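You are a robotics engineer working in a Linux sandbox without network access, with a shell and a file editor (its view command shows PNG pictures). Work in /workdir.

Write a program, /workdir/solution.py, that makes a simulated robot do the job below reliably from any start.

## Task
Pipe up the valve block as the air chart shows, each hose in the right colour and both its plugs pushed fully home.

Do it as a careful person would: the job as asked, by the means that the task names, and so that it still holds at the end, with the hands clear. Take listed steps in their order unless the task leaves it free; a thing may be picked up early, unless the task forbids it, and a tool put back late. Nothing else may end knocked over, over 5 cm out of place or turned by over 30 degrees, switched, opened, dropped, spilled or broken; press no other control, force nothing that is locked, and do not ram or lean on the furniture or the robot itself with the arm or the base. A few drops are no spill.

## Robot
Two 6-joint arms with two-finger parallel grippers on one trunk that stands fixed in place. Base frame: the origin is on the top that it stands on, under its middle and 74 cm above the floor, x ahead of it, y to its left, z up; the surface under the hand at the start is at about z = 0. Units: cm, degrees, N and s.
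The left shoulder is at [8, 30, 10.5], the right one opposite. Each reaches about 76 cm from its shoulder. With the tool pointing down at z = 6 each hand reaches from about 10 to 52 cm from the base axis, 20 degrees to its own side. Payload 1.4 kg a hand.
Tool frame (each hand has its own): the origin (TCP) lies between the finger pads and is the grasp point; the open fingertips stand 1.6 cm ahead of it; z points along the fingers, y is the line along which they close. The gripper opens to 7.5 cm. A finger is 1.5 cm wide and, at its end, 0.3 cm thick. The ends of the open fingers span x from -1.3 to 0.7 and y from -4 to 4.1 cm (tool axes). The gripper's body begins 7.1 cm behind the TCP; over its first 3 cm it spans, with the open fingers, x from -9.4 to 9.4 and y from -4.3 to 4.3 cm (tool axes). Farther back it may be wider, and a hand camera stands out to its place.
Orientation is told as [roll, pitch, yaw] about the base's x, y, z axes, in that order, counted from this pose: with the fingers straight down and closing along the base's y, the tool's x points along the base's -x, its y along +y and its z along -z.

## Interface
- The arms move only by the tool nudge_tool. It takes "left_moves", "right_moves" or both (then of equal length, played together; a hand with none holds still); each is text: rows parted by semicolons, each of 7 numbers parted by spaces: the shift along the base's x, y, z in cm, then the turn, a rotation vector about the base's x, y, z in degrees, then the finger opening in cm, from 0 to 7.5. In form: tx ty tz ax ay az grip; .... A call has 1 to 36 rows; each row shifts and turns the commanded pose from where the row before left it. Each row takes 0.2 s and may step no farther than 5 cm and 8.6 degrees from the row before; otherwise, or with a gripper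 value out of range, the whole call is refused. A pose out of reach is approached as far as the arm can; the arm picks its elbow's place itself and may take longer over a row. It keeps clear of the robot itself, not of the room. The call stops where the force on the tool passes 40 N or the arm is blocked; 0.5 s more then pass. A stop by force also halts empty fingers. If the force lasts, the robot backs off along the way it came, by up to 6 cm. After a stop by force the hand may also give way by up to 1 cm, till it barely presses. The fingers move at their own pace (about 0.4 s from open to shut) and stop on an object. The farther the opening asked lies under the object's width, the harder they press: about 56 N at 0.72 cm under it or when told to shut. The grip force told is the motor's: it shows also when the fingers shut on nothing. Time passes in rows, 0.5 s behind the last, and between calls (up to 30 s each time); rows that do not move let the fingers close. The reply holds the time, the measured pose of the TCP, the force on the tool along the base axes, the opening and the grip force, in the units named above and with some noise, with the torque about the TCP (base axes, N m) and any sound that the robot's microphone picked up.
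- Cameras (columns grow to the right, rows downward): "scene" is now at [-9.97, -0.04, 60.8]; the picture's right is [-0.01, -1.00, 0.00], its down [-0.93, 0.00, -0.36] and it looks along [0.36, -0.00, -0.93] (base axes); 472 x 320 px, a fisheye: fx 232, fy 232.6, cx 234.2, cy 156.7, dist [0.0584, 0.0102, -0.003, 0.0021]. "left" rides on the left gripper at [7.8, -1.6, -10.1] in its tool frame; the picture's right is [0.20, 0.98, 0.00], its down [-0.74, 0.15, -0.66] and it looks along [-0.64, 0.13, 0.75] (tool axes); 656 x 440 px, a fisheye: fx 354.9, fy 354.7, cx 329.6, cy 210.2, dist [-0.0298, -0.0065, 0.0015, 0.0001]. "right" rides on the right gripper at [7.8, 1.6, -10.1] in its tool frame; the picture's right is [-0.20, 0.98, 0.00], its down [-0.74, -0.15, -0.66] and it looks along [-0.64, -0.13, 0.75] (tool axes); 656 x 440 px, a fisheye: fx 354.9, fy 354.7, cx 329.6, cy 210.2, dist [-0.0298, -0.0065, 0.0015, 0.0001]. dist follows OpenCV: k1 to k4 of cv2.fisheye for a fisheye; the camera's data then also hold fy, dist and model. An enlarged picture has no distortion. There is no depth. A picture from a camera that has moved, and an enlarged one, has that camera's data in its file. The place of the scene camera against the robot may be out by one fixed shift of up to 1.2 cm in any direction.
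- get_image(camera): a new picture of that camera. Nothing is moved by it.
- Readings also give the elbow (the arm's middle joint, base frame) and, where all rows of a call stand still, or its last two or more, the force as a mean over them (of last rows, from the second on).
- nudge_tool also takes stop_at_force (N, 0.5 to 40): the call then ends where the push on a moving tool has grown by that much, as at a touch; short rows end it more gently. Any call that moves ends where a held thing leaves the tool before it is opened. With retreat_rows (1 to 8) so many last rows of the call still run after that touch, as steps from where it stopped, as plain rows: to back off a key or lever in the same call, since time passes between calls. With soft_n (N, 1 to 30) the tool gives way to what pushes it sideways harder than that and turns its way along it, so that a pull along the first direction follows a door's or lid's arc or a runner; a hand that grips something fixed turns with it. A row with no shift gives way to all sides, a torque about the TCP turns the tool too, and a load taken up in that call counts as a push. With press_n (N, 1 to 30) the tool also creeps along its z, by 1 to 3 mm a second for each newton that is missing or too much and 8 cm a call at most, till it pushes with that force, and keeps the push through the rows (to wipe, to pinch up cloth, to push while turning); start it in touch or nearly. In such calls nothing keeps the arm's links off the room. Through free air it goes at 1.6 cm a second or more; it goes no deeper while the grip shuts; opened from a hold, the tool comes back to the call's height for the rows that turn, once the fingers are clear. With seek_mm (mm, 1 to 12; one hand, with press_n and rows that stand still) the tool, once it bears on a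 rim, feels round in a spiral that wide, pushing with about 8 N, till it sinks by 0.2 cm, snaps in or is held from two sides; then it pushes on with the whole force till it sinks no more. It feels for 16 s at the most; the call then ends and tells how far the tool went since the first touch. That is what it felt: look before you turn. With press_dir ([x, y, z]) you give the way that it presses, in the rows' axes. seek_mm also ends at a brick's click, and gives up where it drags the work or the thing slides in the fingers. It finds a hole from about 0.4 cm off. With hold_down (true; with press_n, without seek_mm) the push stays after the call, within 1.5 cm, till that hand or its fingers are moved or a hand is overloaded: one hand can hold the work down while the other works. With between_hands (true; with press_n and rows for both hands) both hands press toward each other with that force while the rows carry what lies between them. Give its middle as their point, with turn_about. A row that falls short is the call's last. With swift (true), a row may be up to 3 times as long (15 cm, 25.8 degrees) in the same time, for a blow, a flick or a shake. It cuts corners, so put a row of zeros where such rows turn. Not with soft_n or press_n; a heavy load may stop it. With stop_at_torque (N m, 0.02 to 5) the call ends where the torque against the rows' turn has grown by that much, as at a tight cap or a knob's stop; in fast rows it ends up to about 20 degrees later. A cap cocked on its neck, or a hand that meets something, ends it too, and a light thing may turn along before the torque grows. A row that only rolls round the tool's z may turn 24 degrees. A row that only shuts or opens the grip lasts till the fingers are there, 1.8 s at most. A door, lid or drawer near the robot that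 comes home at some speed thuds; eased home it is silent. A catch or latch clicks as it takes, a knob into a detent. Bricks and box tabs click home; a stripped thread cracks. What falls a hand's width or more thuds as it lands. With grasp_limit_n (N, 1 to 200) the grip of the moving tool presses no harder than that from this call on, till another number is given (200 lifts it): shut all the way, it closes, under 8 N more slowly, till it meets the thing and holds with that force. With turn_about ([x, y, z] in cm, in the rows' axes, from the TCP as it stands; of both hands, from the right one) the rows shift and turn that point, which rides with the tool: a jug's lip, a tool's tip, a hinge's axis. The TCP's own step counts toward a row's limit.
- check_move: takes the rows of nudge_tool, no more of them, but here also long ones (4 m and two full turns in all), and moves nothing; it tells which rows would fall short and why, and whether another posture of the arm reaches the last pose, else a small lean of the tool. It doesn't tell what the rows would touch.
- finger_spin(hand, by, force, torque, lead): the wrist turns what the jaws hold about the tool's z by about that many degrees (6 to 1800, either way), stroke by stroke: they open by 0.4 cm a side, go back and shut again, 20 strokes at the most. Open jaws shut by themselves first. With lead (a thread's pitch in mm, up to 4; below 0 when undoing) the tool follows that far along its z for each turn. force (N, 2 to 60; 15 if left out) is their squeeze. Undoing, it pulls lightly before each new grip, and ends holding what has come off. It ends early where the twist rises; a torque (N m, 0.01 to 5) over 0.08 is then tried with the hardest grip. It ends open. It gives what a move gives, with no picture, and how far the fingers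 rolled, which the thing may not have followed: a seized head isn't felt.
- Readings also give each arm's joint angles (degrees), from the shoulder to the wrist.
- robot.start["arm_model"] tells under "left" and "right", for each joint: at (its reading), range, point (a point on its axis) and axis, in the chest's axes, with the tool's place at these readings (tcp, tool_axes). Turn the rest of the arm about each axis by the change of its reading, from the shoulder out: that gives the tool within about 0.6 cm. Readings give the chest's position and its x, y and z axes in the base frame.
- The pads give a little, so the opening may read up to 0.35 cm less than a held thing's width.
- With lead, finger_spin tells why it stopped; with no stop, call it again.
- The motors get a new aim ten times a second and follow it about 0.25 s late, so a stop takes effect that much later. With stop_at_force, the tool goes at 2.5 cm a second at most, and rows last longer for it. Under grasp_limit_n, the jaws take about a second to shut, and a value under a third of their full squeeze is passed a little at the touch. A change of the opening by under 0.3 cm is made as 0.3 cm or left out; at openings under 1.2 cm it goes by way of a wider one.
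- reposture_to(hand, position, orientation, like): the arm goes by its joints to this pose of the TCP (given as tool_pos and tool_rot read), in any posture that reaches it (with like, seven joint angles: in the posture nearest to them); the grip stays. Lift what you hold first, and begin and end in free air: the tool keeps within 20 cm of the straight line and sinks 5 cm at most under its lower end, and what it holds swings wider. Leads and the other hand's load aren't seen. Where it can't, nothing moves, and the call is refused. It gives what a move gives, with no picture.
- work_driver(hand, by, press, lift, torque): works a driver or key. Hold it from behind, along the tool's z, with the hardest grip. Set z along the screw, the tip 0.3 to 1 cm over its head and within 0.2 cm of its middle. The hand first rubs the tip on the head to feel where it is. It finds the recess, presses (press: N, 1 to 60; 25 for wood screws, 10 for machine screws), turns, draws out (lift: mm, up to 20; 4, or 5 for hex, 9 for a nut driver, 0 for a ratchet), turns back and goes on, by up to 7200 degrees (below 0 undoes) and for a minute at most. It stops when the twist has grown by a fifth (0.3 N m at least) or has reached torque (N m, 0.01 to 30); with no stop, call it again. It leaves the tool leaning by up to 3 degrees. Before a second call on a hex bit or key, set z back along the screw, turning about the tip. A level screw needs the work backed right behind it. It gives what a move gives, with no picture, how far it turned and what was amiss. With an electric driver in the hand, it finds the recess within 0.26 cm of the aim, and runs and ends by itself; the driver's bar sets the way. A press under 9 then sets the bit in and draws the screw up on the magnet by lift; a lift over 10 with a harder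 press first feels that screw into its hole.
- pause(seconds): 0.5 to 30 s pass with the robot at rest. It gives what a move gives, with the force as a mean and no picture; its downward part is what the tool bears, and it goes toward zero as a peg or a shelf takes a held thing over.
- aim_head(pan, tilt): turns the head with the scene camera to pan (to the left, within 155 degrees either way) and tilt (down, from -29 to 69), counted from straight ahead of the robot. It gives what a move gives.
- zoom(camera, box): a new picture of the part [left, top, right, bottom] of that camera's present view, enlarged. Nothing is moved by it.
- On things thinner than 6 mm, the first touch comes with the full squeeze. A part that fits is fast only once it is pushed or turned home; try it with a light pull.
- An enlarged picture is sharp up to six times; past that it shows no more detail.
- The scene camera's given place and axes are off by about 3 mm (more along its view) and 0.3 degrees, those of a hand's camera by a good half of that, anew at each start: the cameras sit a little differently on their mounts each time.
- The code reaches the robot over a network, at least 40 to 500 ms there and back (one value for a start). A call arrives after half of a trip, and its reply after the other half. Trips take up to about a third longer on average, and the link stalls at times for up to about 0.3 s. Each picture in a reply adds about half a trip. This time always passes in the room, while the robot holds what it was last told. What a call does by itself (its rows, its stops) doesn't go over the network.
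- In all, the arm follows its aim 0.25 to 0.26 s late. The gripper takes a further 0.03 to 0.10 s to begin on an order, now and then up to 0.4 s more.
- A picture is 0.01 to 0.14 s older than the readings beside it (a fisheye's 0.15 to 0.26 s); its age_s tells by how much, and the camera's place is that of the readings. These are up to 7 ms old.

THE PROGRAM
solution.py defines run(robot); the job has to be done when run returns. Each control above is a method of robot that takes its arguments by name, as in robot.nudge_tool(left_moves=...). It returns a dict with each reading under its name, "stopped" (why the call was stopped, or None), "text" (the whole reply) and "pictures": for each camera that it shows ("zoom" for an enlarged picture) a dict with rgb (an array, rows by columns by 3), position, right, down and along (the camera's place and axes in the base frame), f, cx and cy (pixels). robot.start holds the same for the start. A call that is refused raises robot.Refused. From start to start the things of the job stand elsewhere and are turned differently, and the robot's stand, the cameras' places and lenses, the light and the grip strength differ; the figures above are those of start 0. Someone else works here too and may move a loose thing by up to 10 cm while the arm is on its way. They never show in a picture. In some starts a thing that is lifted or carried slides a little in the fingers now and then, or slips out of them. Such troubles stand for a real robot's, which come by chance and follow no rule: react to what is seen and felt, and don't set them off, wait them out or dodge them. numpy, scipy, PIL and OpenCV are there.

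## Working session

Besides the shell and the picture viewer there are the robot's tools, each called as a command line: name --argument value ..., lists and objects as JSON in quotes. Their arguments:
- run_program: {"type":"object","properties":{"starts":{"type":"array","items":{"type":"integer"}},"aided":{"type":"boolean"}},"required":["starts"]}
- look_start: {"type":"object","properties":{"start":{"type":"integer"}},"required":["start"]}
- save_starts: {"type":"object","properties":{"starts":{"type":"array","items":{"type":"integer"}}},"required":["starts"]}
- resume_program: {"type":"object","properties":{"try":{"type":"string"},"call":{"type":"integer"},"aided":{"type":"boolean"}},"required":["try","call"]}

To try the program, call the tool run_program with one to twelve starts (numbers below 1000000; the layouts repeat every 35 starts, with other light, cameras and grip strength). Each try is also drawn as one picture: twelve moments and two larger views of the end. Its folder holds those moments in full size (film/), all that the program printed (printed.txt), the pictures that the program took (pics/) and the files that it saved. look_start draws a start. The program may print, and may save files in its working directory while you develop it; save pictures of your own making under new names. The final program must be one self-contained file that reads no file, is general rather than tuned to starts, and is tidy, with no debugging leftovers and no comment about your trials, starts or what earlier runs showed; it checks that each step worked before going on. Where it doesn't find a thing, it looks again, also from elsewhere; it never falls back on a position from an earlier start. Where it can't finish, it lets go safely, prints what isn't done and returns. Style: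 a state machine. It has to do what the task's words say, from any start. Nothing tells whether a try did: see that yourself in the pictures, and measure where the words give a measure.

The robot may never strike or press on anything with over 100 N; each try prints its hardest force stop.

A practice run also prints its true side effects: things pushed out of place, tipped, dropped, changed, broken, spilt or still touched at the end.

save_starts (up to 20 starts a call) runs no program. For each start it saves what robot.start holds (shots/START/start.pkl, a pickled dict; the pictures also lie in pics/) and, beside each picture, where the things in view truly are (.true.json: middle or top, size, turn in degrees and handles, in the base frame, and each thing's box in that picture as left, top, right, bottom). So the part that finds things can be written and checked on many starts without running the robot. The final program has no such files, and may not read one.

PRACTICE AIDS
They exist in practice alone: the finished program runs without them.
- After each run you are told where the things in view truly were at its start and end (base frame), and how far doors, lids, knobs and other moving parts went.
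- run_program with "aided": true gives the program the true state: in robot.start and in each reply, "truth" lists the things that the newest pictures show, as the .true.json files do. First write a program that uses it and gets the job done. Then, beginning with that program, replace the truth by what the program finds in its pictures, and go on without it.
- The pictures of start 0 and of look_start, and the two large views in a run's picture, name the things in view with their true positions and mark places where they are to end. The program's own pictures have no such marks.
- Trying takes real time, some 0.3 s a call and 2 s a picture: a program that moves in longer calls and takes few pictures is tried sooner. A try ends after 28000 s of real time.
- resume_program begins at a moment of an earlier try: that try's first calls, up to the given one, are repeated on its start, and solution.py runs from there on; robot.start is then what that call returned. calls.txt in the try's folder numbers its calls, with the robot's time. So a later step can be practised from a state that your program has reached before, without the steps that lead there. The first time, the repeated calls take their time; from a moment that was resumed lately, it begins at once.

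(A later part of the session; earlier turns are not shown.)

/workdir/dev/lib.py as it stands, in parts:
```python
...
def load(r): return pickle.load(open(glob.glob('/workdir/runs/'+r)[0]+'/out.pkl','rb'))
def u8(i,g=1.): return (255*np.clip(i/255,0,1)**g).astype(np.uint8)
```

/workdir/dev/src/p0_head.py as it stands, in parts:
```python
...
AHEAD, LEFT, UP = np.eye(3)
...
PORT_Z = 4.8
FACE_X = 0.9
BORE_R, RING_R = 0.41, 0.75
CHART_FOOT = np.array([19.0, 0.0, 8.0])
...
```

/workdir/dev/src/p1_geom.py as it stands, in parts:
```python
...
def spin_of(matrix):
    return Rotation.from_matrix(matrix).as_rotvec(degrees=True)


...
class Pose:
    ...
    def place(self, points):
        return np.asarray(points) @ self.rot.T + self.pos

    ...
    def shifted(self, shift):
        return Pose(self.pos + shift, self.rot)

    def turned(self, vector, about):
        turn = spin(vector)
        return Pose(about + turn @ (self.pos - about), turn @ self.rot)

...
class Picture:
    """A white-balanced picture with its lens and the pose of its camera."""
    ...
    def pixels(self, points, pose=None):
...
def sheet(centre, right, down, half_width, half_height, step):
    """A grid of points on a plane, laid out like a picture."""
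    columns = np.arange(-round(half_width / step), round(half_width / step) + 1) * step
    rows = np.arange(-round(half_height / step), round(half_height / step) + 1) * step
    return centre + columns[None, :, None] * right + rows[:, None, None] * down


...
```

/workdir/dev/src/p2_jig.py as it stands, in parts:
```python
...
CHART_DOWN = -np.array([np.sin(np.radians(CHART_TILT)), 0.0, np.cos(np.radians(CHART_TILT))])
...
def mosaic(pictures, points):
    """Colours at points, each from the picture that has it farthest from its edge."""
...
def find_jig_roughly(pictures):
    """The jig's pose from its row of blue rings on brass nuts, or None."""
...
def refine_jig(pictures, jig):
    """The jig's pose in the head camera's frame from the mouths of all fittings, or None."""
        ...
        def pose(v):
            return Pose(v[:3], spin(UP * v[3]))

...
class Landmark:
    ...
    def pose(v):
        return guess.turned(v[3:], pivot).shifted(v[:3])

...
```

```bash
cd /workdir; cat dev/src/p2_jig.py dev/src/p4_rig.py
```

```text
# ---------------------------------------------------------------- the jig

FACE_STEP = 0.04
FACE_SPANS = [(15.0, 27.5), (-10.2, 10.2), (-25.5, -15.5), (-36.0, -31.0)]
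CHART_DOWN = -np.array([np.sin(np.radians(CHART_TILT)), 0.0, np.cos(np.radians(CHART_TILT))])


def port_point(port):
    return LEFT * PORT_Y[port]


def mosaic(pictures, points):
    """Colours at points, each from the picture that has it farthest from its edge."""
    colours = np.zeros(points.shape, np.float32)
    best = np.zeros(points.shape[:-1])
    for picture in pictures:
        pixels = picture.pixels(points)
        depth = np.minimum(pixels, picture.size - 1 - pixels).min(axis=-1)
        better = depth > best
        colours[better], best[better] = lookup(picture.rgb, pixels[better]), depth[better]
    return colours


def find_jig_roughly(pictures):
    """The jig's pose from its row of blue rings on brass nuts, or None."""
    step = 0.15
    points = sheet(np.array([39.0, 0.0, PORT_Z]), LEFT, AHEAD, 62.0, 12.0, step)
    rgb = blur(mosaic(pictures, points), 0.7)
    rings = blur(ring_blue(rgb) * (1 - hose_blue(rgb)), 2.5)
    nuts = np.roll(blur(brass(rgb), 2.5), -round(1.3 / step), axis=0)
    fittings = np.sqrt(np.minimum(rings, 0.4) * np.minimum(nuts, 0.3))
    best = (0.0, None)
    for yaw, scale in itertools.product(np.arange(-12, 12.1, 0.5), (0.98, 1.0, 1.02)):
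        offsets = np.rint(PORT_Y[:, None] * heading(yaw + 90.0)[:2] * scale / step).astype(int)
        score = sum(np.roll(fittings, -offset, axis=(0, 1)) for offset in offsets) / len(PORT_Y)
        if score.max() > best[0]:
            best = (score.max(), Pose(points.reshape(-1, 3)[score.argmax()], spin(UP * yaw)))
    return best[1] if best[0] > 0.1 else None


def bore_scores(rgb, step):
    """How much each place of a square-on picture looks like the mouth of a free fitting."""
    radius = np.linalg.norm(sheet(np.zeros(3), AHEAD, LEFT, 0.64, 0.64, step), axis=-1)
    mask = (radius < 0.64).astype(np.float32)
    ring = ramp(radius, BORE_R - 0.04, BORE_R + 0.04).astype(np.float32)
    blueness = blur(rgb[..., 2] - 0.5 * (rgb[..., 0] + rgb[..., 1]), 0.8)
    scores = cv2.matchTemplate(blueness, ring, cv2.TM_CCOEFF_NORMED, mask=mask)
    blue_share = cv2.matchTemplate(ring_blue(blur(rgb, 0.8)), ring * mask, cv2.TM_CCORR)
    return np.nan_to_num(scores, posinf=0, neginf=0) * ramp(blue_share / (ring * mask).sum(), 0.1, 0.4)


def find_bore(picture, camera, port, reach):
    """Where a fitting's mouth shows on its own plane for a camera pose in the jig's frame."""
    points = sheet(port_point(port), -LEFT, -UP, reach + 0.64, reach + 0.64, FACE_STEP)
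    scores = bore_scores(picture.colours(points, camera), FACE_STEP)
    place, score = best_match(scores)
    shift = (place - (np.array(scores.shape[::-1]) - 1) / 2) * FACE_STEP
    return port_point(port) - shift[0] * LEFT - shift[1] * UP, score


def refine_jig(pictures, jig):
    """The jig's pose in the head camera's frame from the mouths of all fittings, or None."""
    for reach in (0.9, 0.3):
        seen = []
        for port in range(len(PORT_Y)):
            place = jig.place(port_point(port))
            picture = min(pictures, key=lambda p: np.abs(p.pixels(place) - p.size / 2).max())
            point, score = find_bore(picture, jig.inverse() @ picture.pose, port, reach)
            if score > 0.45:
                seen.append((port, picture, picture.pixels(jig.place(point))))
        if len(seen) < 7:
            return None

        def pose(v):
            return Pose(v[:3], spin(UP * v[3]))

        def misfit(v):
            return np.concatenate([picture.pixels(pose(v).place(port_point(port))) - pixel
                                   for port, picture, pixel in seen])

        fit = least_squares(misfit, np.append(jig.pos, bearing(jig.rot[:, 0])), loss="soft_l1")
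        jig = pose(fit.x)
    return jig if np.median(np.abs(fit.fun)) < 1.0 else None


@dataclass
class Landmark:
    """A patch of lettering on an upright plane of the jig, as the head camera saw it."""
    centre: np.ndarray
    down: np.ndarray
    step: float
    patch: np.ndarray

    def scores(self, picture, camera, reach):
        half_height, half_width = (np.array(self.patch.shape) // 2 + round(reach / self.step)) * self.step
        if not picture.inside(picture.pixels(self.centre, camera), 8):
            return None
        view = picture.colours(sheet(self.centre, -LEFT, self.down, half_width, half_height, self.step), camera)
        return cv2.matchTemplate(blur(brightness(view), 1.0), self.patch, cv2.TM_CCOEFF_NORMED)

    def find(self, picture, camera, reach):
        scores = self.scores(picture, camera, reach)
        if scores is None:
            return self.centre, 0.0
        place, score = best_match(scores)
        shift = (place - (np.array(scores.shape[::-1]) - 1) / 2) * self.step
        return self.centre - shift[0] * LEFT + shift[1] * self.down, score


def pick_landmarks(pictures, jig, points, down, step, half, spacing):
    """Patches of a plane whose pattern pins them down both ways."""
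    grey = blur(brightness(mosaic(pictures, jig.place(points))), 0.6)
    contrast = np.sqrt(np.maximum(cv2.cornerMinEigenVal(np.log(grey + 10), 2 * half - 3), 0))
    free = np.zeros(grey.shape, np.uint8)
    free[half:-half, half:-half] = contrast[half:-half, half:-half] > 0.45 * contrast.max()
    marks = []
    while free.any():
        row, column = np.unravel_index((contrast * free).argmax(), grey.shape)
        patch = grey[row - half:row + half + 1, column - half:column + half + 1]
        marks.append(Landmark(points[row, column], down, step, patch))
        cv2.circle(free, (int(column), int(row)), round(spacing / step), 0, -1)
    return marks


def face_landmarks(pictures, jig):
    marks = []
    for low, high in FACE_SPANS:
        points = sheet(np.array([FACE_X, (low + high) / 2, 2.55]), -LEFT, -UP, (high - low) / 2, 1.45, FACE_STEP)
        marks += pick_landmarks(pictures, jig, points, -UP, FACE_STEP, 17, 0.9)
    return marks


def chart_landmarks(picture, jig):
    points = sheet(CHART_FOOT - 7.5 * CHART_DOWN, -LEFT, CHART_DOWN, 20.5, 7.3, 0.1)
    return pick_landmarks([picture], jig, points, CHART_DOWN, 0.1, 17, 3.0)


def locate_camera(picture, guess, face_marks, chart_marks):
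    """A hand camera's true pose in the jig's frame, or None if too little of the jig shows."""
    near = [mark for mark in face_marks if abs(mark.centre[1] - guess.pos[1]) < 19.0]
    ports = [port for port in range(len(PORT_Y)) if abs(PORT_Y[port] - guess.pos[1]) < 19.0]
    votes = [mark.scores(picture, guess, 2.6) for mark in near if abs(mark.centre[1] - guess.pos[1]) < 12.0]
    votes = [ramp(ndimage.maximum_filter(vote, 13), 0.55, 0.9) for vote in votes if vote is not None]
    if not votes:
        return None
    place, _ = best_match(blur(sum(votes), 3.0))
    shift = (place - (votes[0].shape[0] - 1) / 2) * FACE_STEP
    camera = guess.shifted(shift[0] * LEFT + shift[1] * UP)
    pivot = guess.place([0.0, 0.0, 14.0])

    def pose(v):
        return guess.turned(v[3:], pivot).shifted(v[:3])

    values = np.append(camera.pos - guess.pos, np.zeros(3))
    for face_reach, chart_reach in ((0.7, None), (0.5, 2.0), (0.2, 0.6)):
        found = [(mark.centre, *mark.find(picture, camera, face_reach), 0.75) for mark in near]
        found += [(port_point(port), *find_bore(picture, camera, port, face_reach), 0.55) for port in ports]
        on_face = sum(score > needed for _, _, score, needed in found)
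        if chart_reach:
            found += [(mark.centre, *mark.find(picture, camera, chart_reach), 0.75) for mark in chart_marks]
        if on_face < 3:
            return None
        points, seen = np.array([(point, seen) for point, seen, score, needed in found if score > needed]).swapaxes(0, 1)
        pixels = picture.pixels(seen, camera)

        def misfit(v):
            return np.concatenate([(picture.pixels(points, pose(v)) - pixels).ravel(), v[:3] / 4.0, v[3:] / 12.0])

        for scale in (3.0, 0.7):
            values = least_squares(misfit, values, loss="cauchy", f_scale=scale).x
        camera = pose(values)
    good = np.linalg.norm(picture.pixels(points, camera) - pixels, axis=1) < 1.2
    locate_camera.debug = (points, pixels, good, on_face)  # DEV
    if good[:on_face].sum() < 4 or np.ptp(points[:on_face][good[:on_face], 1]) < 3.5:
        return None
    return camera


# ---------------------------------------------------------------- the robot

class Snag(Exception):
    """A step did not work out; the job backs off and plans again."""


class Rig:
    """The robot's controls in terms of poses."""

    def __init__(self, robot):
        self.robot = robot
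        self.reading = robot.start
        self.grip = {side: 7.5 for side in SIDES}
        self.lens = {name: Picture(data) for name, data in robot.start["pictures"].items()}
        self.mount = {side: self.pose(side).inverse() @ self.lens[side].pose for side in SIDES}
        self.head_shift = np.zeros(3)

    def pose(self, side):
        turn = Rotation.from_euler("xyz", self.reading[side + "_tool_rot"], degrees=True)
        return Pose(np.array(self.reading[side + "_tool_pos"], float), turn.as_matrix() @ TOOL_DOWN)

    def width(self, side):
        return self.reading[side + "_grip_width"]

    def aim_head(self, pan, tilt):
        self.reading = self.robot.aim_head(pan=pan, tilt=tilt)
        self.robot.pause(seconds=0.5)
        self.lens["scene"] = Picture(self.robot.get_image(camera="scene")["pictures"]["scene"])

    def hand_picture(self, side, around=None):
        """A picture from a hand camera, enlarged on points in the tool's frame if given."""
        if around is None:
            picture = Picture(self.robot.get_image(camera=side)["pictures"][side])
            self.lens[side] = picture
            return picture
        return self.zoom(side, self.lens[side].pixels(around, self.mount[side]))

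    def head_picture(self, around):
        picture = self.zoom("scene", self.lens["scene"].pixels(around - self.head_shift))
        picture.pose = picture.pose.shifted(self.head_shift)
        return picture

    def zoom(self, camera, pixels):
        lens = self.lens[camera]
        pixels = pixels.reshape(-1, 2)
        low = np.clip(pixels.min(axis=0), 0, lens.size - 20)
        high = np.clip(pixels.max(axis=0), low + 16, lens.size - 1)
        reply = self.robot.zoom(camera=camera, box=[int(v) for v in (*low, *high)])
        return Picture(reply["pictures"]["zoom"], lens.gains)

    def steps(self, side, path, stride):
        """Rows of shift and turn that lead from where the hand is through a list of poses."""
        rows, last = [], self.pose(side)
        for pose in path:
            shift, turn = pose.pos - last.pos, spin_of(pose.rot @ last.rot.T)
            count = int(np.ceil(max(np.linalg.norm(shift) / stride, np.linalg.norm(turn) / 8.0, 0.5)))
            rows += [np.concatenate([shift, turn]) / count] * count
            last = pose
        return rows

    def play(self, rows, **options):
        """Plays rows for one or both hands; returns why the robot stopped, if it did."""
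        length = max(len(r) for r in rows.values())
        for first in range(0, length, 36):
            for side, moves in rows.items():
                moves = (moves + [np.zeros(6)] * length)[first:min(first + 36, length)]
                options[side + "_moves"] = "; ".join(
                    " ".join(f"{v:.3f}" for v in (*move, self.grip[side])) for move in moves)
            self.reading = self.robot.nudge_tool(**options)
            if self.reading["stopped"]:
                return self.reading["stopped"]
        return None

    def follow(self, paths, stride=4.0, rest=1, **options):
        """Leads hands through lists of poses; raises Snag if the move is cut short."""
        rows = {side: self.steps(side, path, stride) + [np.zeros(6)] * rest for side, path in paths.items()}
        stopped = self.play(rows, **options)
        if stopped:
            raise Snag(stopped)

    def set_grip(self, side, opening):
        self.grip[side] = opening
        self.play({side: [np.zeros(6)] * 2})


def swing(side, start, goal):
    """Poses from start to goal that circle the arm's base and keep the wrist within its range."""
    def polar(pose):
        arm = pose.pos - ARM_BASE[side]
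        yaw, lean, roll = tool_angles(pose.rot)
        return np.array([np.hypot(*arm[:2]), bearing(arm), arm[2], wrap(yaw - bearing(arm)), lean, roll])

    first, last = polar(start), polar(goal)
    change = last - first
    count = int(np.ceil(max(abs(change[1]) / 6.0, abs(change[1] + change[3]) / 7.0, abs(change[0]) / 3.0, 1)))
    path = []
    for share in np.linspace(0, 1, count + 1)[1:]:
        radius, azimuth, height, twist, lean, roll = first + share * change
        path.append(Pose(ARM_BASE[side] + radius * heading(azimuth) + height * UP,
                         tool_axes(azimuth + twist, lean, roll)))
    return path


def polar_pose(side, radius, outward):
    azimuth = SIDES[side] * outward
    return Pose(ARM_BASE[side] + radius * heading(azimuth) + TRAVEL_Z * UP, tool_axes(azimuth))


def raised(pose):
    """The pose at travelling height, leaning enough for the wrist to allow it."""
    yaw, lean, roll = tool_angles(pose.rot)
    return Pose(np.append(pose.pos[:2], max(TRAVEL_Z, pose.pos[2])), tool_axes(yaw, max(lean, 12.0), roll))


def way_to_park(side, start):
    top = raised(start)
    ready, beside, parked = (polar_pose(side, *place) for place in ((27.0, 0.0), (30.0, 100.0), (39.0, 135.0)))
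    if SIDES[side] * bearing(top.pos - ARM_BASE[side]) < 0:
        return [top] + swing(side, top, ready) + swing(side, ready, beside) + swing(side, beside, parked)
    return [top] + swing(side, top, beside) + swing(side, beside, parked)
```

```bash
cd /workdir; cat dev/rec.py dev/lib.py dev/e6.py dev/t2.py dev/t3.py dev/t4.py dev/mont.py
```

```text
import pickle as _pk, time as _time
class Rec:
    """Development wrapper: keeps pictures, readings and notes."""
    def __init__(s,robot):
        s.r=robot; s.start=robot.start; s.Refused=robot.Refused; s.last=robot.start; s.pics=[]; s.n=0; s.tag=''
        s.f=open('log.txt','w'); s.truth=None
    def __getattr__(s,name):
        def call(**k):
            r=getattr(s.r,name)(**k); s.n+=1
            if 'left_tool_pos' in r: s.last=r
            if r.get('truth'): s.truth=r['truth']
            for c,p in r.get('pictures',{}).items():
                p=dict(p); p.update(tag=s.tag,cam=k.get('camera'),truth=r.get('truth'),call=s.n,read={a:b for a,b in s.last.items() if a not in('pictures','truth','arm_model','text')})
                s.pics.append(p)
            if name=='nudge_tool':
                for h in('left','right'):
                    if h+'_moves' in k:
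                        extra=[l for l in r['text'].split('\n') if not l.startswith(('left_','right_','chest','head','time_s','left joints','right joints'))]
                        s.log('   .',h,'n',k[h+'_moves'].count(';')+1,r[h+'_tool_pos'],r[h+'_tool_rot'],'F',r.get(h+'_mean force',r[h+'_contact_force']),'w',r[h+'_grip_width'],{a:b for a,b in k.items() if 'moves' not in a} or '',extra or '')
            return r
        return call
    def log(s,*a):
        with np.printoptions(precision=2,suppress=True,linewidth=200):
            print('[%d %.0fs p%d]'%(s.n,s.last['time_s'],len(s.pics)-1),*[('%.2f'%v if isinstance(v,(float,np.floating)) else v) for v in a],file=s.f,flush=True)
    def save(s,**extra):
        for p in s.pics: p['rgb']=np.asarray(p['rgb'])
        _pk.dump(s.pics,open('out.pkl','wb'))
        if extra: _pk.dump(extra,open('extra.pkl','wb'))
import glob,pickle,sys,time
sys.path.insert(0,'/workdir/dev')
from mont import mont
def note(*a): pass
for _f in sorted(glob.glob('/workdir/dev/src/p*.py')): exec(compile(open(_f).read(),_f,'exec'))
np.set_printoptions(precision=2,suppress=True,linewidth=170)
def load(r): return pickle.load(open(glob.glob('/workdir/runs/'+r)[0]+'/out.pkl','rb'))
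def u8(i,g=1.): return (255*np.clip(i/255,0,1)**g).astype(np.uint8)
def true_plugs(truth):
    out=[]
    ends=[np.array(c) for t in truth if 'air hose' in t['name'] for c in t['corners']]
    for t in truth:
        if 'plug' in t['name']:
            c=np.array(t['centre']); e=min(ends,key=lambda e:abs(np.linalg.norm(e-c)-2.2))
            out.append((t['name'].split()[0],c,unit(c-e)))
    return out
def run(robot):
    R=Rec(robot)
    try: go(R)
    finally: R.save()
def go(R):
    rig=Rig(R)
    rig.follow({s:way_to_park(s,rig.pose(s)) for s in SIDES})
    R.tag='full'; rig.aim_head(0,52)
    R.tag='table'
    tiles=[rig.head_picture(np.array([[a,b,0] for a in(5,44) for b in ys])) for ys in((20,62),(-22,22),(-58,-20))]
    truth=true_plugs(R.truth)
    jig=find_jig_roughly(tiles)
    R.tag='block'
    blocks=[rig.head_picture(jig.place([[0,y+b,z] for b in(-11.5,11.5) for z in(-2,5)])) for y in(21,0,-26)]
    jig=refine_jig(blocks,jig)
    R.tag='chart'; rig.head_picture(jig.place([CHART_FOOT+LEFT*b-CHART_DOWN*c for b in(-24,24) for c in(-2,31)]))
    R.log(jig.pos,bearing(jig.rot[:,0]))
    jig=jig.shifted(UP*(PORT_Z-jig.pos[2]))
    for side,ports in(('left',(0,2,4)),('right',(9,7,5))):
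        rig.grip[side]=1.4
        rig.follow({side:swing(side,rig.pose(side),polar_pose(side,30,100))+swing(side,polar_pose(side,30,100),polar_pose(side,24,0))})
        for k in ports:
            R.tag='port %d'%k
            rig.follow({side:[Pose(jig.place(port_point(k)+[-6.5,0,1.3]),tool_axes(0))]})
            rig.hand_picture(side)
        rig.grip[side]=3.0
        n=0
        for col,c,d in truth:
            P=Pose(c-0.7*d+UP*4.6,tool_axes(bearing(d)))
            if c[0]<31 and joint_margin(side,P)>8 and np.linalg.norm((c-ARM_BASE[side])[:2])>19 and n<3 and np.linalg.norm((P.place([9,0,-11])-ARM_BASE[side])[:2])>13:
                n+=1; R.tag='hover %s'%col
                top=raised(rig.pose(side))
                rig.follow({side:[top]+swing(side,top,raised(P))+[P]})
                rig.hand_picture(side,P.local(c+np.array([[a,b,0] for a in(-3.5,3.5) for b in(-3.5,3.5)])))
                R.pics[-1]['plug']=(col,c,d)
        rig.follow({side:way_to_park(side,rig.pose(side))})
from lib import *
ims=[];D=[]
for s in (0,1,2,3,5,6,7,8,9,10,12,14):
    L=load(f'009_start{s}'); g=Picture(L[0]).gains; P=[Picture(p,g) for p in L[:8]]
    jig=refine_jig(P[4:7],find_jig_roughly(P[1:4]))
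    fm=face_landmarks(P[4:7],jig); cm=chart_landmarks(P[7],jig)
    if s in(0,3,8):
        ims.append(u8(mosaic(P[7:8],jig.place(sheet(CHART_FOOT-14*CHART_DOWN,-LEFT,CHART_DOWN,25,17,0.1)))))
    wj=jig.shifted(UP*(PORT_Z-jig.pos[2]))
    for p in L:
        if p['tag'].startswith('port'):
            pic=Picture(p); guess=wj.inverse()@pic.pose; t=time.time()
            c=locate_camera(pic,guess,fm,cm)
            if c is None: print(s,p['tag'],'none'); continue
            pts,px,good,nf=locate_camera.debug
            D.append((s,p,jig,P[4].pose.pos,pts,px,nf,c,guess))
            if s in(0,3): print(s,p['tag'],len(fm),len(cm),nf,good[:nf].sum(),len(pts)-nf,good[nf:].sum(),c.pos-guess.pos,spin_of(c.rot@guess.rot.T),'%.2fs'%(time.time()-t))
            if s==3 and len(ims)<5:
                im=u8(pic.rgb).copy()
                for q,gd in zip(px,good): cv2.circle(im,tuple(q.astype(int)),3,(0,255,0) if gd else (255,0,0),-1)
                ims.append(im)
mont(ims)
pickle.dump([(s,p,jig.local(cp),pts,px,nf,c.pos,c.rot) for s,p,jig,cp,pts,px,nf,c,guess in D],open('/tmp/D.pkl','wb'))
from lib import *
import lib
D=pickle.load(open('/tmp/D.pkl','rb'))
for fx in (.84,.87,.9,.93,.96):
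    tot=[];ang=[]
    for s,p,cp,pts,px,nf,cpos,crot in D:
        pts=pts[:nf].copy(); px=px[:nf]; m=pts[:,0]>0.5
        if (~m).sum()<3 or m.sum()<4: continue
        pts[m]=cp+(pts[m]-cp)*((fx-cp[0])/(pts[m,0]-cp[0]))[:,None]
        pic=Picture(p); c=Pose(cpos,crot)
        f=least_squares(lambda v:(pic.pixels(pts,c.turned(v[3:],c.pos).shifted(v[:3]))-px).ravel(),np.zeros(6),loss='soft_l1',f_scale=.5)
        tot.append(f.cost); ang.append(spin_of(c.turned(f.x[3:],c.pos).rot@pic.pose.rot.T))
    print(fx,len(tot),np.median(tot),np.mean(ang,0),np.std(ang,0))
import lib
from lib import *
D=pickle.load(open('/tmp/D.pkl','rb'))
S={}
for s in (0,3,8,9):
    L=load(f'009_start{s}'); g=Picture(L[0]).gains; P=[Picture(p,g) for p in L[:8]]
    S[s]=(P,refine_jig(P[4:7],find_jig_roughly(P[1:4])))
cam=S[0][1].local(S[0][0][0].pose.pos); foot=CHART_FOOT.copy()
for k in (0.94,0.97,1.0,1.03,1.06):
    lib.CHART_FOOT=cam+(foot-cam)*k; out=[]
    for s,p,cp,pts,px,nf,cpos,crot in D:
        if s in S and p['tag'] in('port 2','port 5'):
            cm=chart_landmarks(S[s][0][7],S[s][1]); pic=Picture(p)
            r=[(m.find(pic,Pose(cpos,crot),3.0),m.centre) for m in cm]
            r=[a[0]-c for a,c in r if a[1]>0.8]
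            if r: out.append(np.r_[len(r),np.median(r,0)])
    print(k,lib.CHART_FOOT,np.mean(out,0),np.std(out,0))
import sys,pickle,cv2,numpy as np
def mont(ims,cols=3,out='/workdir/pics/m.png',tags=None,scale=1):
    if scale!=1: ims=[cv2.resize(i,None,fx=scale,fy=scale,interpolation=cv2.INTER_AREA if scale<1 else cv2.INTER_CUBIC) for i in ims]
    H=max(i.shape[0] for i in ims);W=max(i.shape[1] for i in ims)
    rows=(len(ims)+cols-1)//cols
    M=np.zeros((rows*H,cols*W,3),np.uint8)
    for k,i in enumerate(ims):
        if i.ndim==2: i=np.dstack([i]*3)
        M[k//cols*H:k//cols*H+i.shape[0],k%cols*W:k%cols*W+i.shape[1]]=i
        if tags: cv2.putText(M,str(tags[k]),(k%cols*W+4,k//cols*H+14),0,0.5,(255,255,0),1,cv2.LINE_AA)
    cv2.imwrite(out,M[:,:,::-1])
if __name__=='__main__':
    L=pickle.load(open(sys.argv[1]+'/out.pkl','rb'))
    idx=eval(sys.argv[2]) if len(sys.argv)>2 else range(len(L))
    mont([L[i]['rgb'] for i in idx],tags=[f"{i} {L[i]['tag']}" for i in idx],cols=int(sys.argv[3]) if len(sys.argv)>3 else 3,scale=float(sys.argv[4]) if len(sys.argv)>4 else 1)
```

```bash
cd /workdir/dev; sed -i 's/^FACE_X = 0.9/FACE_X = 0.8/' src/p0_head.py; time python3 t2.py | head -14; sed -i 's/(.84,.87,.9,.93,.96)/(.74,.77,.8,.83,.86)/' t3.py; python3 t3.py
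```

```text
0 port 0 62 41 16 16 25 14 [-1.34  0.28 -0.24] [ 1.13 -2.83  0.95] 0.19s
0 port 2 62 41 42 42 15 8 [-1.47 -0.05 -0.37] [ 0.08 -3.62  0.92] 0.30s
0 port 4 62 41 25 25 9 7 [-1.5  -0.15 -0.49] [-0.21 -3.69  0.8 ] 0.27s
0 port 9 62 41 20 20 21 12 [-0.86  0.38  0.24] [ 1.51 -1.93 -1.49] 0.17s
0 port 7 62 41 30 30 16 8 [-1.07  0.63  0.2 ] [ 1.69 -2.1  -1.4 ] 0.27s
0 port 5 62 41 27 27 11 7 [-1.07  0.83  0.03] [ 1.87 -2.2  -1.86] 0.27s
3 port 0 70 33 16 16 18 12 [ 0.32 -0.3  -0.22] [1.18 1.9  0.51] 0.19s
3 port 2 70 33 44 44 13 10 [ 0.74  0.21 -0.49] [2.88 0.52 0.52] 0.32s
3 port 4 70 33 25 25 7 4 [ 0.93  0.23 -0.78] [ 3.33 -0.2   0.52] 0.29s
3 port 9 70 33 21 21 22 14 [-0.27 -0.37  0.18] [-2.14  1.46  2.16] 0.19s
3 port 7 70 33 36 36 17 12 [-0.06 -0.76 -0.12] [-3.56 -0.87  2.42] 0.31s
3 port 5 70 33 31 31 7 5 [ 0.07 -0.74 -0.51] [-3.86 -2.23  2.48] 0.30s
0.74 55 2.794418560034272 [ 0.05 -1.64  0.44] [1.85 2.29 1.74]
0.77 55 1.6692597708335002 [ 0.05 -1.22  0.43] [1.85 2.21 1.74]
0.8 55 0.7858338863496868 [ 0.05 -0.71  0.43] [1.85 2.15 1.74]
0.83 55 0.33517630521512504 [ 0.05 -0.17  0.43] [1.84 2.1  1.75]
0.86 55 0.6544980506363569 [0.06 0.4  0.43] [1.84 2.07 1.75]
real	0m23.237s
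user	0m22.849s
sys	0m0.221s
```

View /workdir/pics/m.png

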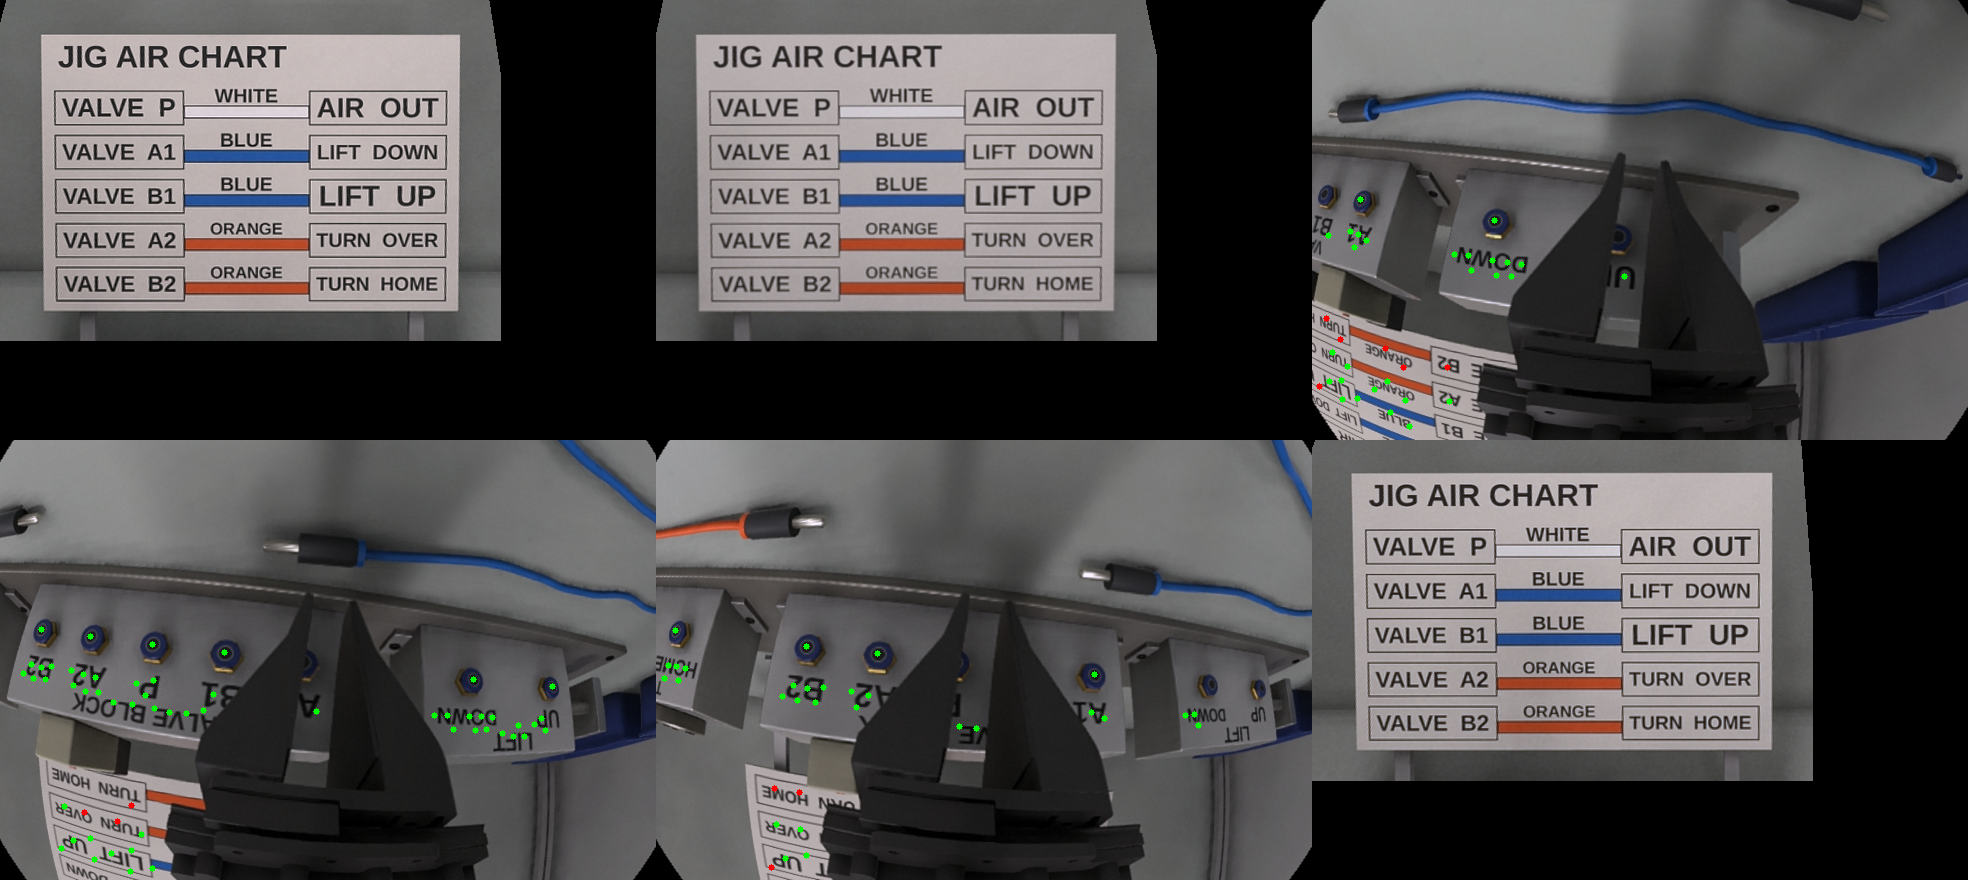

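```bash
cd /workdir/dev; sed -i 's/^FACE_X = 0.8/FACE_X = 0.835/' src/p0_head.py; python3 t2.py >/dev/null; cat > t5.py <<'E'
from lib import *
D=pickle.load(open('/tmp/D.pkl','rb'))
PP=[Picture(d[1]) for d in D]
def cost(foot,tilt,v=False):
    n=np.array([np.cos(np.radians(tilt)),0,-np.sin(np.radians(tilt))]); F=np.array([foot,0,8.]); tot=[];ang=[];gd=[]
    for (s,p,cp,pts,px,nf,cpos,crot),pic in zip(D,PP):
        pts=pts.copy(); m=np.arange(len(pts))>=nf
        if m.sum()<5: continue
        pts[m]=cp+(pts[m]-cp)*(((F-cp)@n)/((pts[m]-cp)@n))[:,None]
        c=Pose(cpos,crot)
        f=least_squares(lambda v:(pic.pixels(pts,c.turned(v[3:],c.pos).shifted(v[:3]))-px).ravel(),np.zeros(6),loss='soft_l1',f_scale=.5)
        tot.append(f.cost); ang.append(spin_of(c.turned(f.x[3:],c.pos).rot@pic.pose.rot.T))
    if v: print(np.mean(ang,0))
    return np.mean(np.sort(tot)[:int(.85*len(tot))])
for tilt in (17,18,19,20,21):
    print(tilt,[ (f,round(cost(f,tilt),2)) for f in (18.7,18.85,19,19.15,19.3,19.45)])
E
python3 t5.py
```

```text
17 [(18.7, np.float64(4.79)), (18.85, np.float64(3.97)), (19, np.float64(3.22)), (19.15, np.float64(2.57)), (19.3, np.float64(2.02)), (19.45, np.float64(1.59))]
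18 [(18.7, np.float64(5.79)), (18.85, np.float64(4.89)), (19, np.float64(4.06)), (19.15, np.float64(3.29)), (19.3, np.float64(2.61)), (19.45, np.float64(2.02))]
19 [(18.7, np.float64(7.18)), (18.85, np.float64(6.27)), (19, np.float64(5.42)), (19.15, np.float64(4.63)), (19.3, np.float64(3.9)), (19.45, np.float64(3.25))]
20 [(18.7, np.float64(8.74)), (18.85, np.float64(7.85)), (19, np.float64(7.01)), (19.15, np.float64(6.22)), (19.3, np.float64(5.5)), (19.45, np.float64(4.86))]
21 [(18.7, np.float64(10.39)), (18.85, np.float64(9.52)), (19, np.float64(8.7)), (19.15, np.float64(7.95)), (19.3, np.float64(7.26)), (19.45, np.float64(6.64))]
```

```bash
cd /workdir/dev; sed -i 's/for tilt in (17,18,19,20,21)/for tilt in (14,15,16,17,18)/; s/(18.7,18.85,19,19.15,19.3,19.45)/(19.4,19.7,20,20.3,20.6)/; s/round(cost(f,tilt),2)/float(round(cost(f,tilt),2))/' t5.py; python3 t5.py; python3 - <<'E'
import json,glob
t=json.load(open(glob.glob('/workdir/shots/0/pics/*scene.true.json')[0]))
for x in (t if isinstance(t,list) else t.get('things',t)):
    if 'plug' not in x['name'] and 'hose' not in x['name']: print(x)
E
```

```text
14 [(19.4, 5.85), (19.7, 5.91), (20, 6.27), (20.3, 6.95), (20.6, 7.95)]
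15 [(19.4, 3.87), (19.7, 3.85), (20, 4.18), (20.3, 4.87), (20.6, 5.91)]
16 [(19.4, 2.37), (19.7, 2.16), (20, 2.38), (20.3, 3.05), (20.6, 4.1)]
17 [(19.4, 1.72), (19.7, 1.15), (20, 1.12), (20.3, 1.62), (20.6, 2.59)]
18 [(19.4, 2.2), (19.7, 1.26), (20, 0.81), (20.3, 0.95), (20.6, 1.67)]
{'name': 'blue stock tote', 'centre': [32.0, -55.0, 3.8], 'size': [16.0, 27.0, 7.5], 'yaw': -90.0, 'tilt': 0, 'foot_top_z': [0.0, 7.5], 'box': [360, 65, 429, 143]}
```

```bash
cd /workdir/dev; sed -i 's/for tilt in (14,15,16,17,18)/for tilt in (18,18.5,19,19.5,20,20.5)/; s/(19.4,19.7,20,20.3,20.6)/(20,20.25,20.5,20.75,21,21.25)/' t5.py; python3 t5.py
```

```text
18 [(20, 0.81), (20.25, 0.88), (20.5, 1.37), (20.75, 2.2), (21, 3.23), (21.25, 4.42)]
18.5 [(20, 1.11), (20.25, 1.01), (20.5, 1.35), (20.75, 2.02), (21, 2.94), (21.25, 4.02)]
19 [(20, 1.66), (20.25, 1.43), (20.5, 1.61), (20.75, 2.13), (21, 2.9), (21.25, 3.85)]
19.5 [(20, 2.39), (20.25, 2.07), (20.5, 2.12), (20.75, 2.5), (21, 3.12), (21.25, 3.94)]
20 [(20, 3.23), (20.25, 2.87), (20.5, 2.82), (20.75, 3.07), (21, 3.56), (21.25, 4.26)]
20.5 [(20, 4.13), (20.25, 3.77), (20.5, 3.65), (20.75, 3.8), (21, 4.18), (21.25, 4.77)]
```

```bash
cd /workdir/dev; sed -i 's/^CHART_FOOT = .*/CHART_FOOT = np.array([19.75, 0.0, 7.0])/; s/^CHART_TILT = .*/CHART_TILT = 17.9/' src/p0_head.py; python3 t2.py | head -12; cat > t6.py <<'E'
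from lib import *
ims=[]
for s in (0,3,8,12):
    L=load(f'009_start{s}'); g=Picture(L[0]).gains; P=[Picture(p,g) for p in L[:8]]
    jig=refine_jig(P[4:7],find_jig_roughly(P[1:4]))
    if s in (0,8): ims.append(u8(mosaic(P[7:8],jig.place(sheet(CHART_FOOT-14*CHART_DOWN,-LEFT,CHART_DOWN,25,17,0.05)))))
    f=u8(mosaic(P[4:7],jig.place(sheet(np.array([FACE_X,-4,2.]),-LEFT,-UP,35,3,0.035))))
    ims.append(f)
a=np.hstack([i for i in ims if i.shape[1]<1500]); b=np.vstack([i for i in ims if i.shape[1]>1500])
W=min(a.shape[1],b.shape[1]); cv2.imwrite('/workdir/pics/m.png',np.vstack([a[:,:W],b[:,:W]])[:,:,::-1])
E
python3 t6.py
```

```text
0 port 0 64 33 16 16 19 19 [-1.42  0.15  0.21] [ 1.21 -1.56  1.45] 0.18s
0 port 2 64 33 42 42 13 13 [-1.36 -0.11  0.  ] [ 0.11 -2.45  1.07] 0.30s
0 port 4 64 33 26 26 5 5 [-1.38 -0.15 -0.06] [-0.18 -2.39  0.79] 0.31s
0 port 9 64 33 22 22 17 17 [-0.84  0.58  0.62] [ 1.29 -0.83 -2.05] 0.19s
0 port 7 64 33 33 33 19 19 [-0.94  0.69  0.57] [ 1.64 -0.89 -1.55] 0.29s
0 port 5 64 33 28 27 9 9 [-0.95  0.81  0.47] [ 1.85 -0.84 -1.81] 0.29s
3 port 0 70 31 16 16 18 18 [ 0.32 -0.39  0.12] [1.25 2.96 0.85] 0.20s
3 port 2 70 31 45 45 12 12 [ 0.83  0.18 -0.24] [2.89 1.46 0.57] 0.34s
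3 port 4 70 31 25 25 5 5 [ 1.03  0.23 -0.47] [3.35 0.91 0.48] 0.31s
3 port 9 70 31 21 21 20 20 [-0.28 -0.2   0.49] [-2.21  2.45  1.64] 0.19s
3 port 7 70 31 36 36 18 18 [ 0.04 -0.7   0.2 ] [-3.57  0.23  2.3 ] 0.32s
3 port 5 70 31 31 31 8 8 [ 0.18 -0.72 -0.14] [-3.84 -1.02  2.49] 0.32s
```

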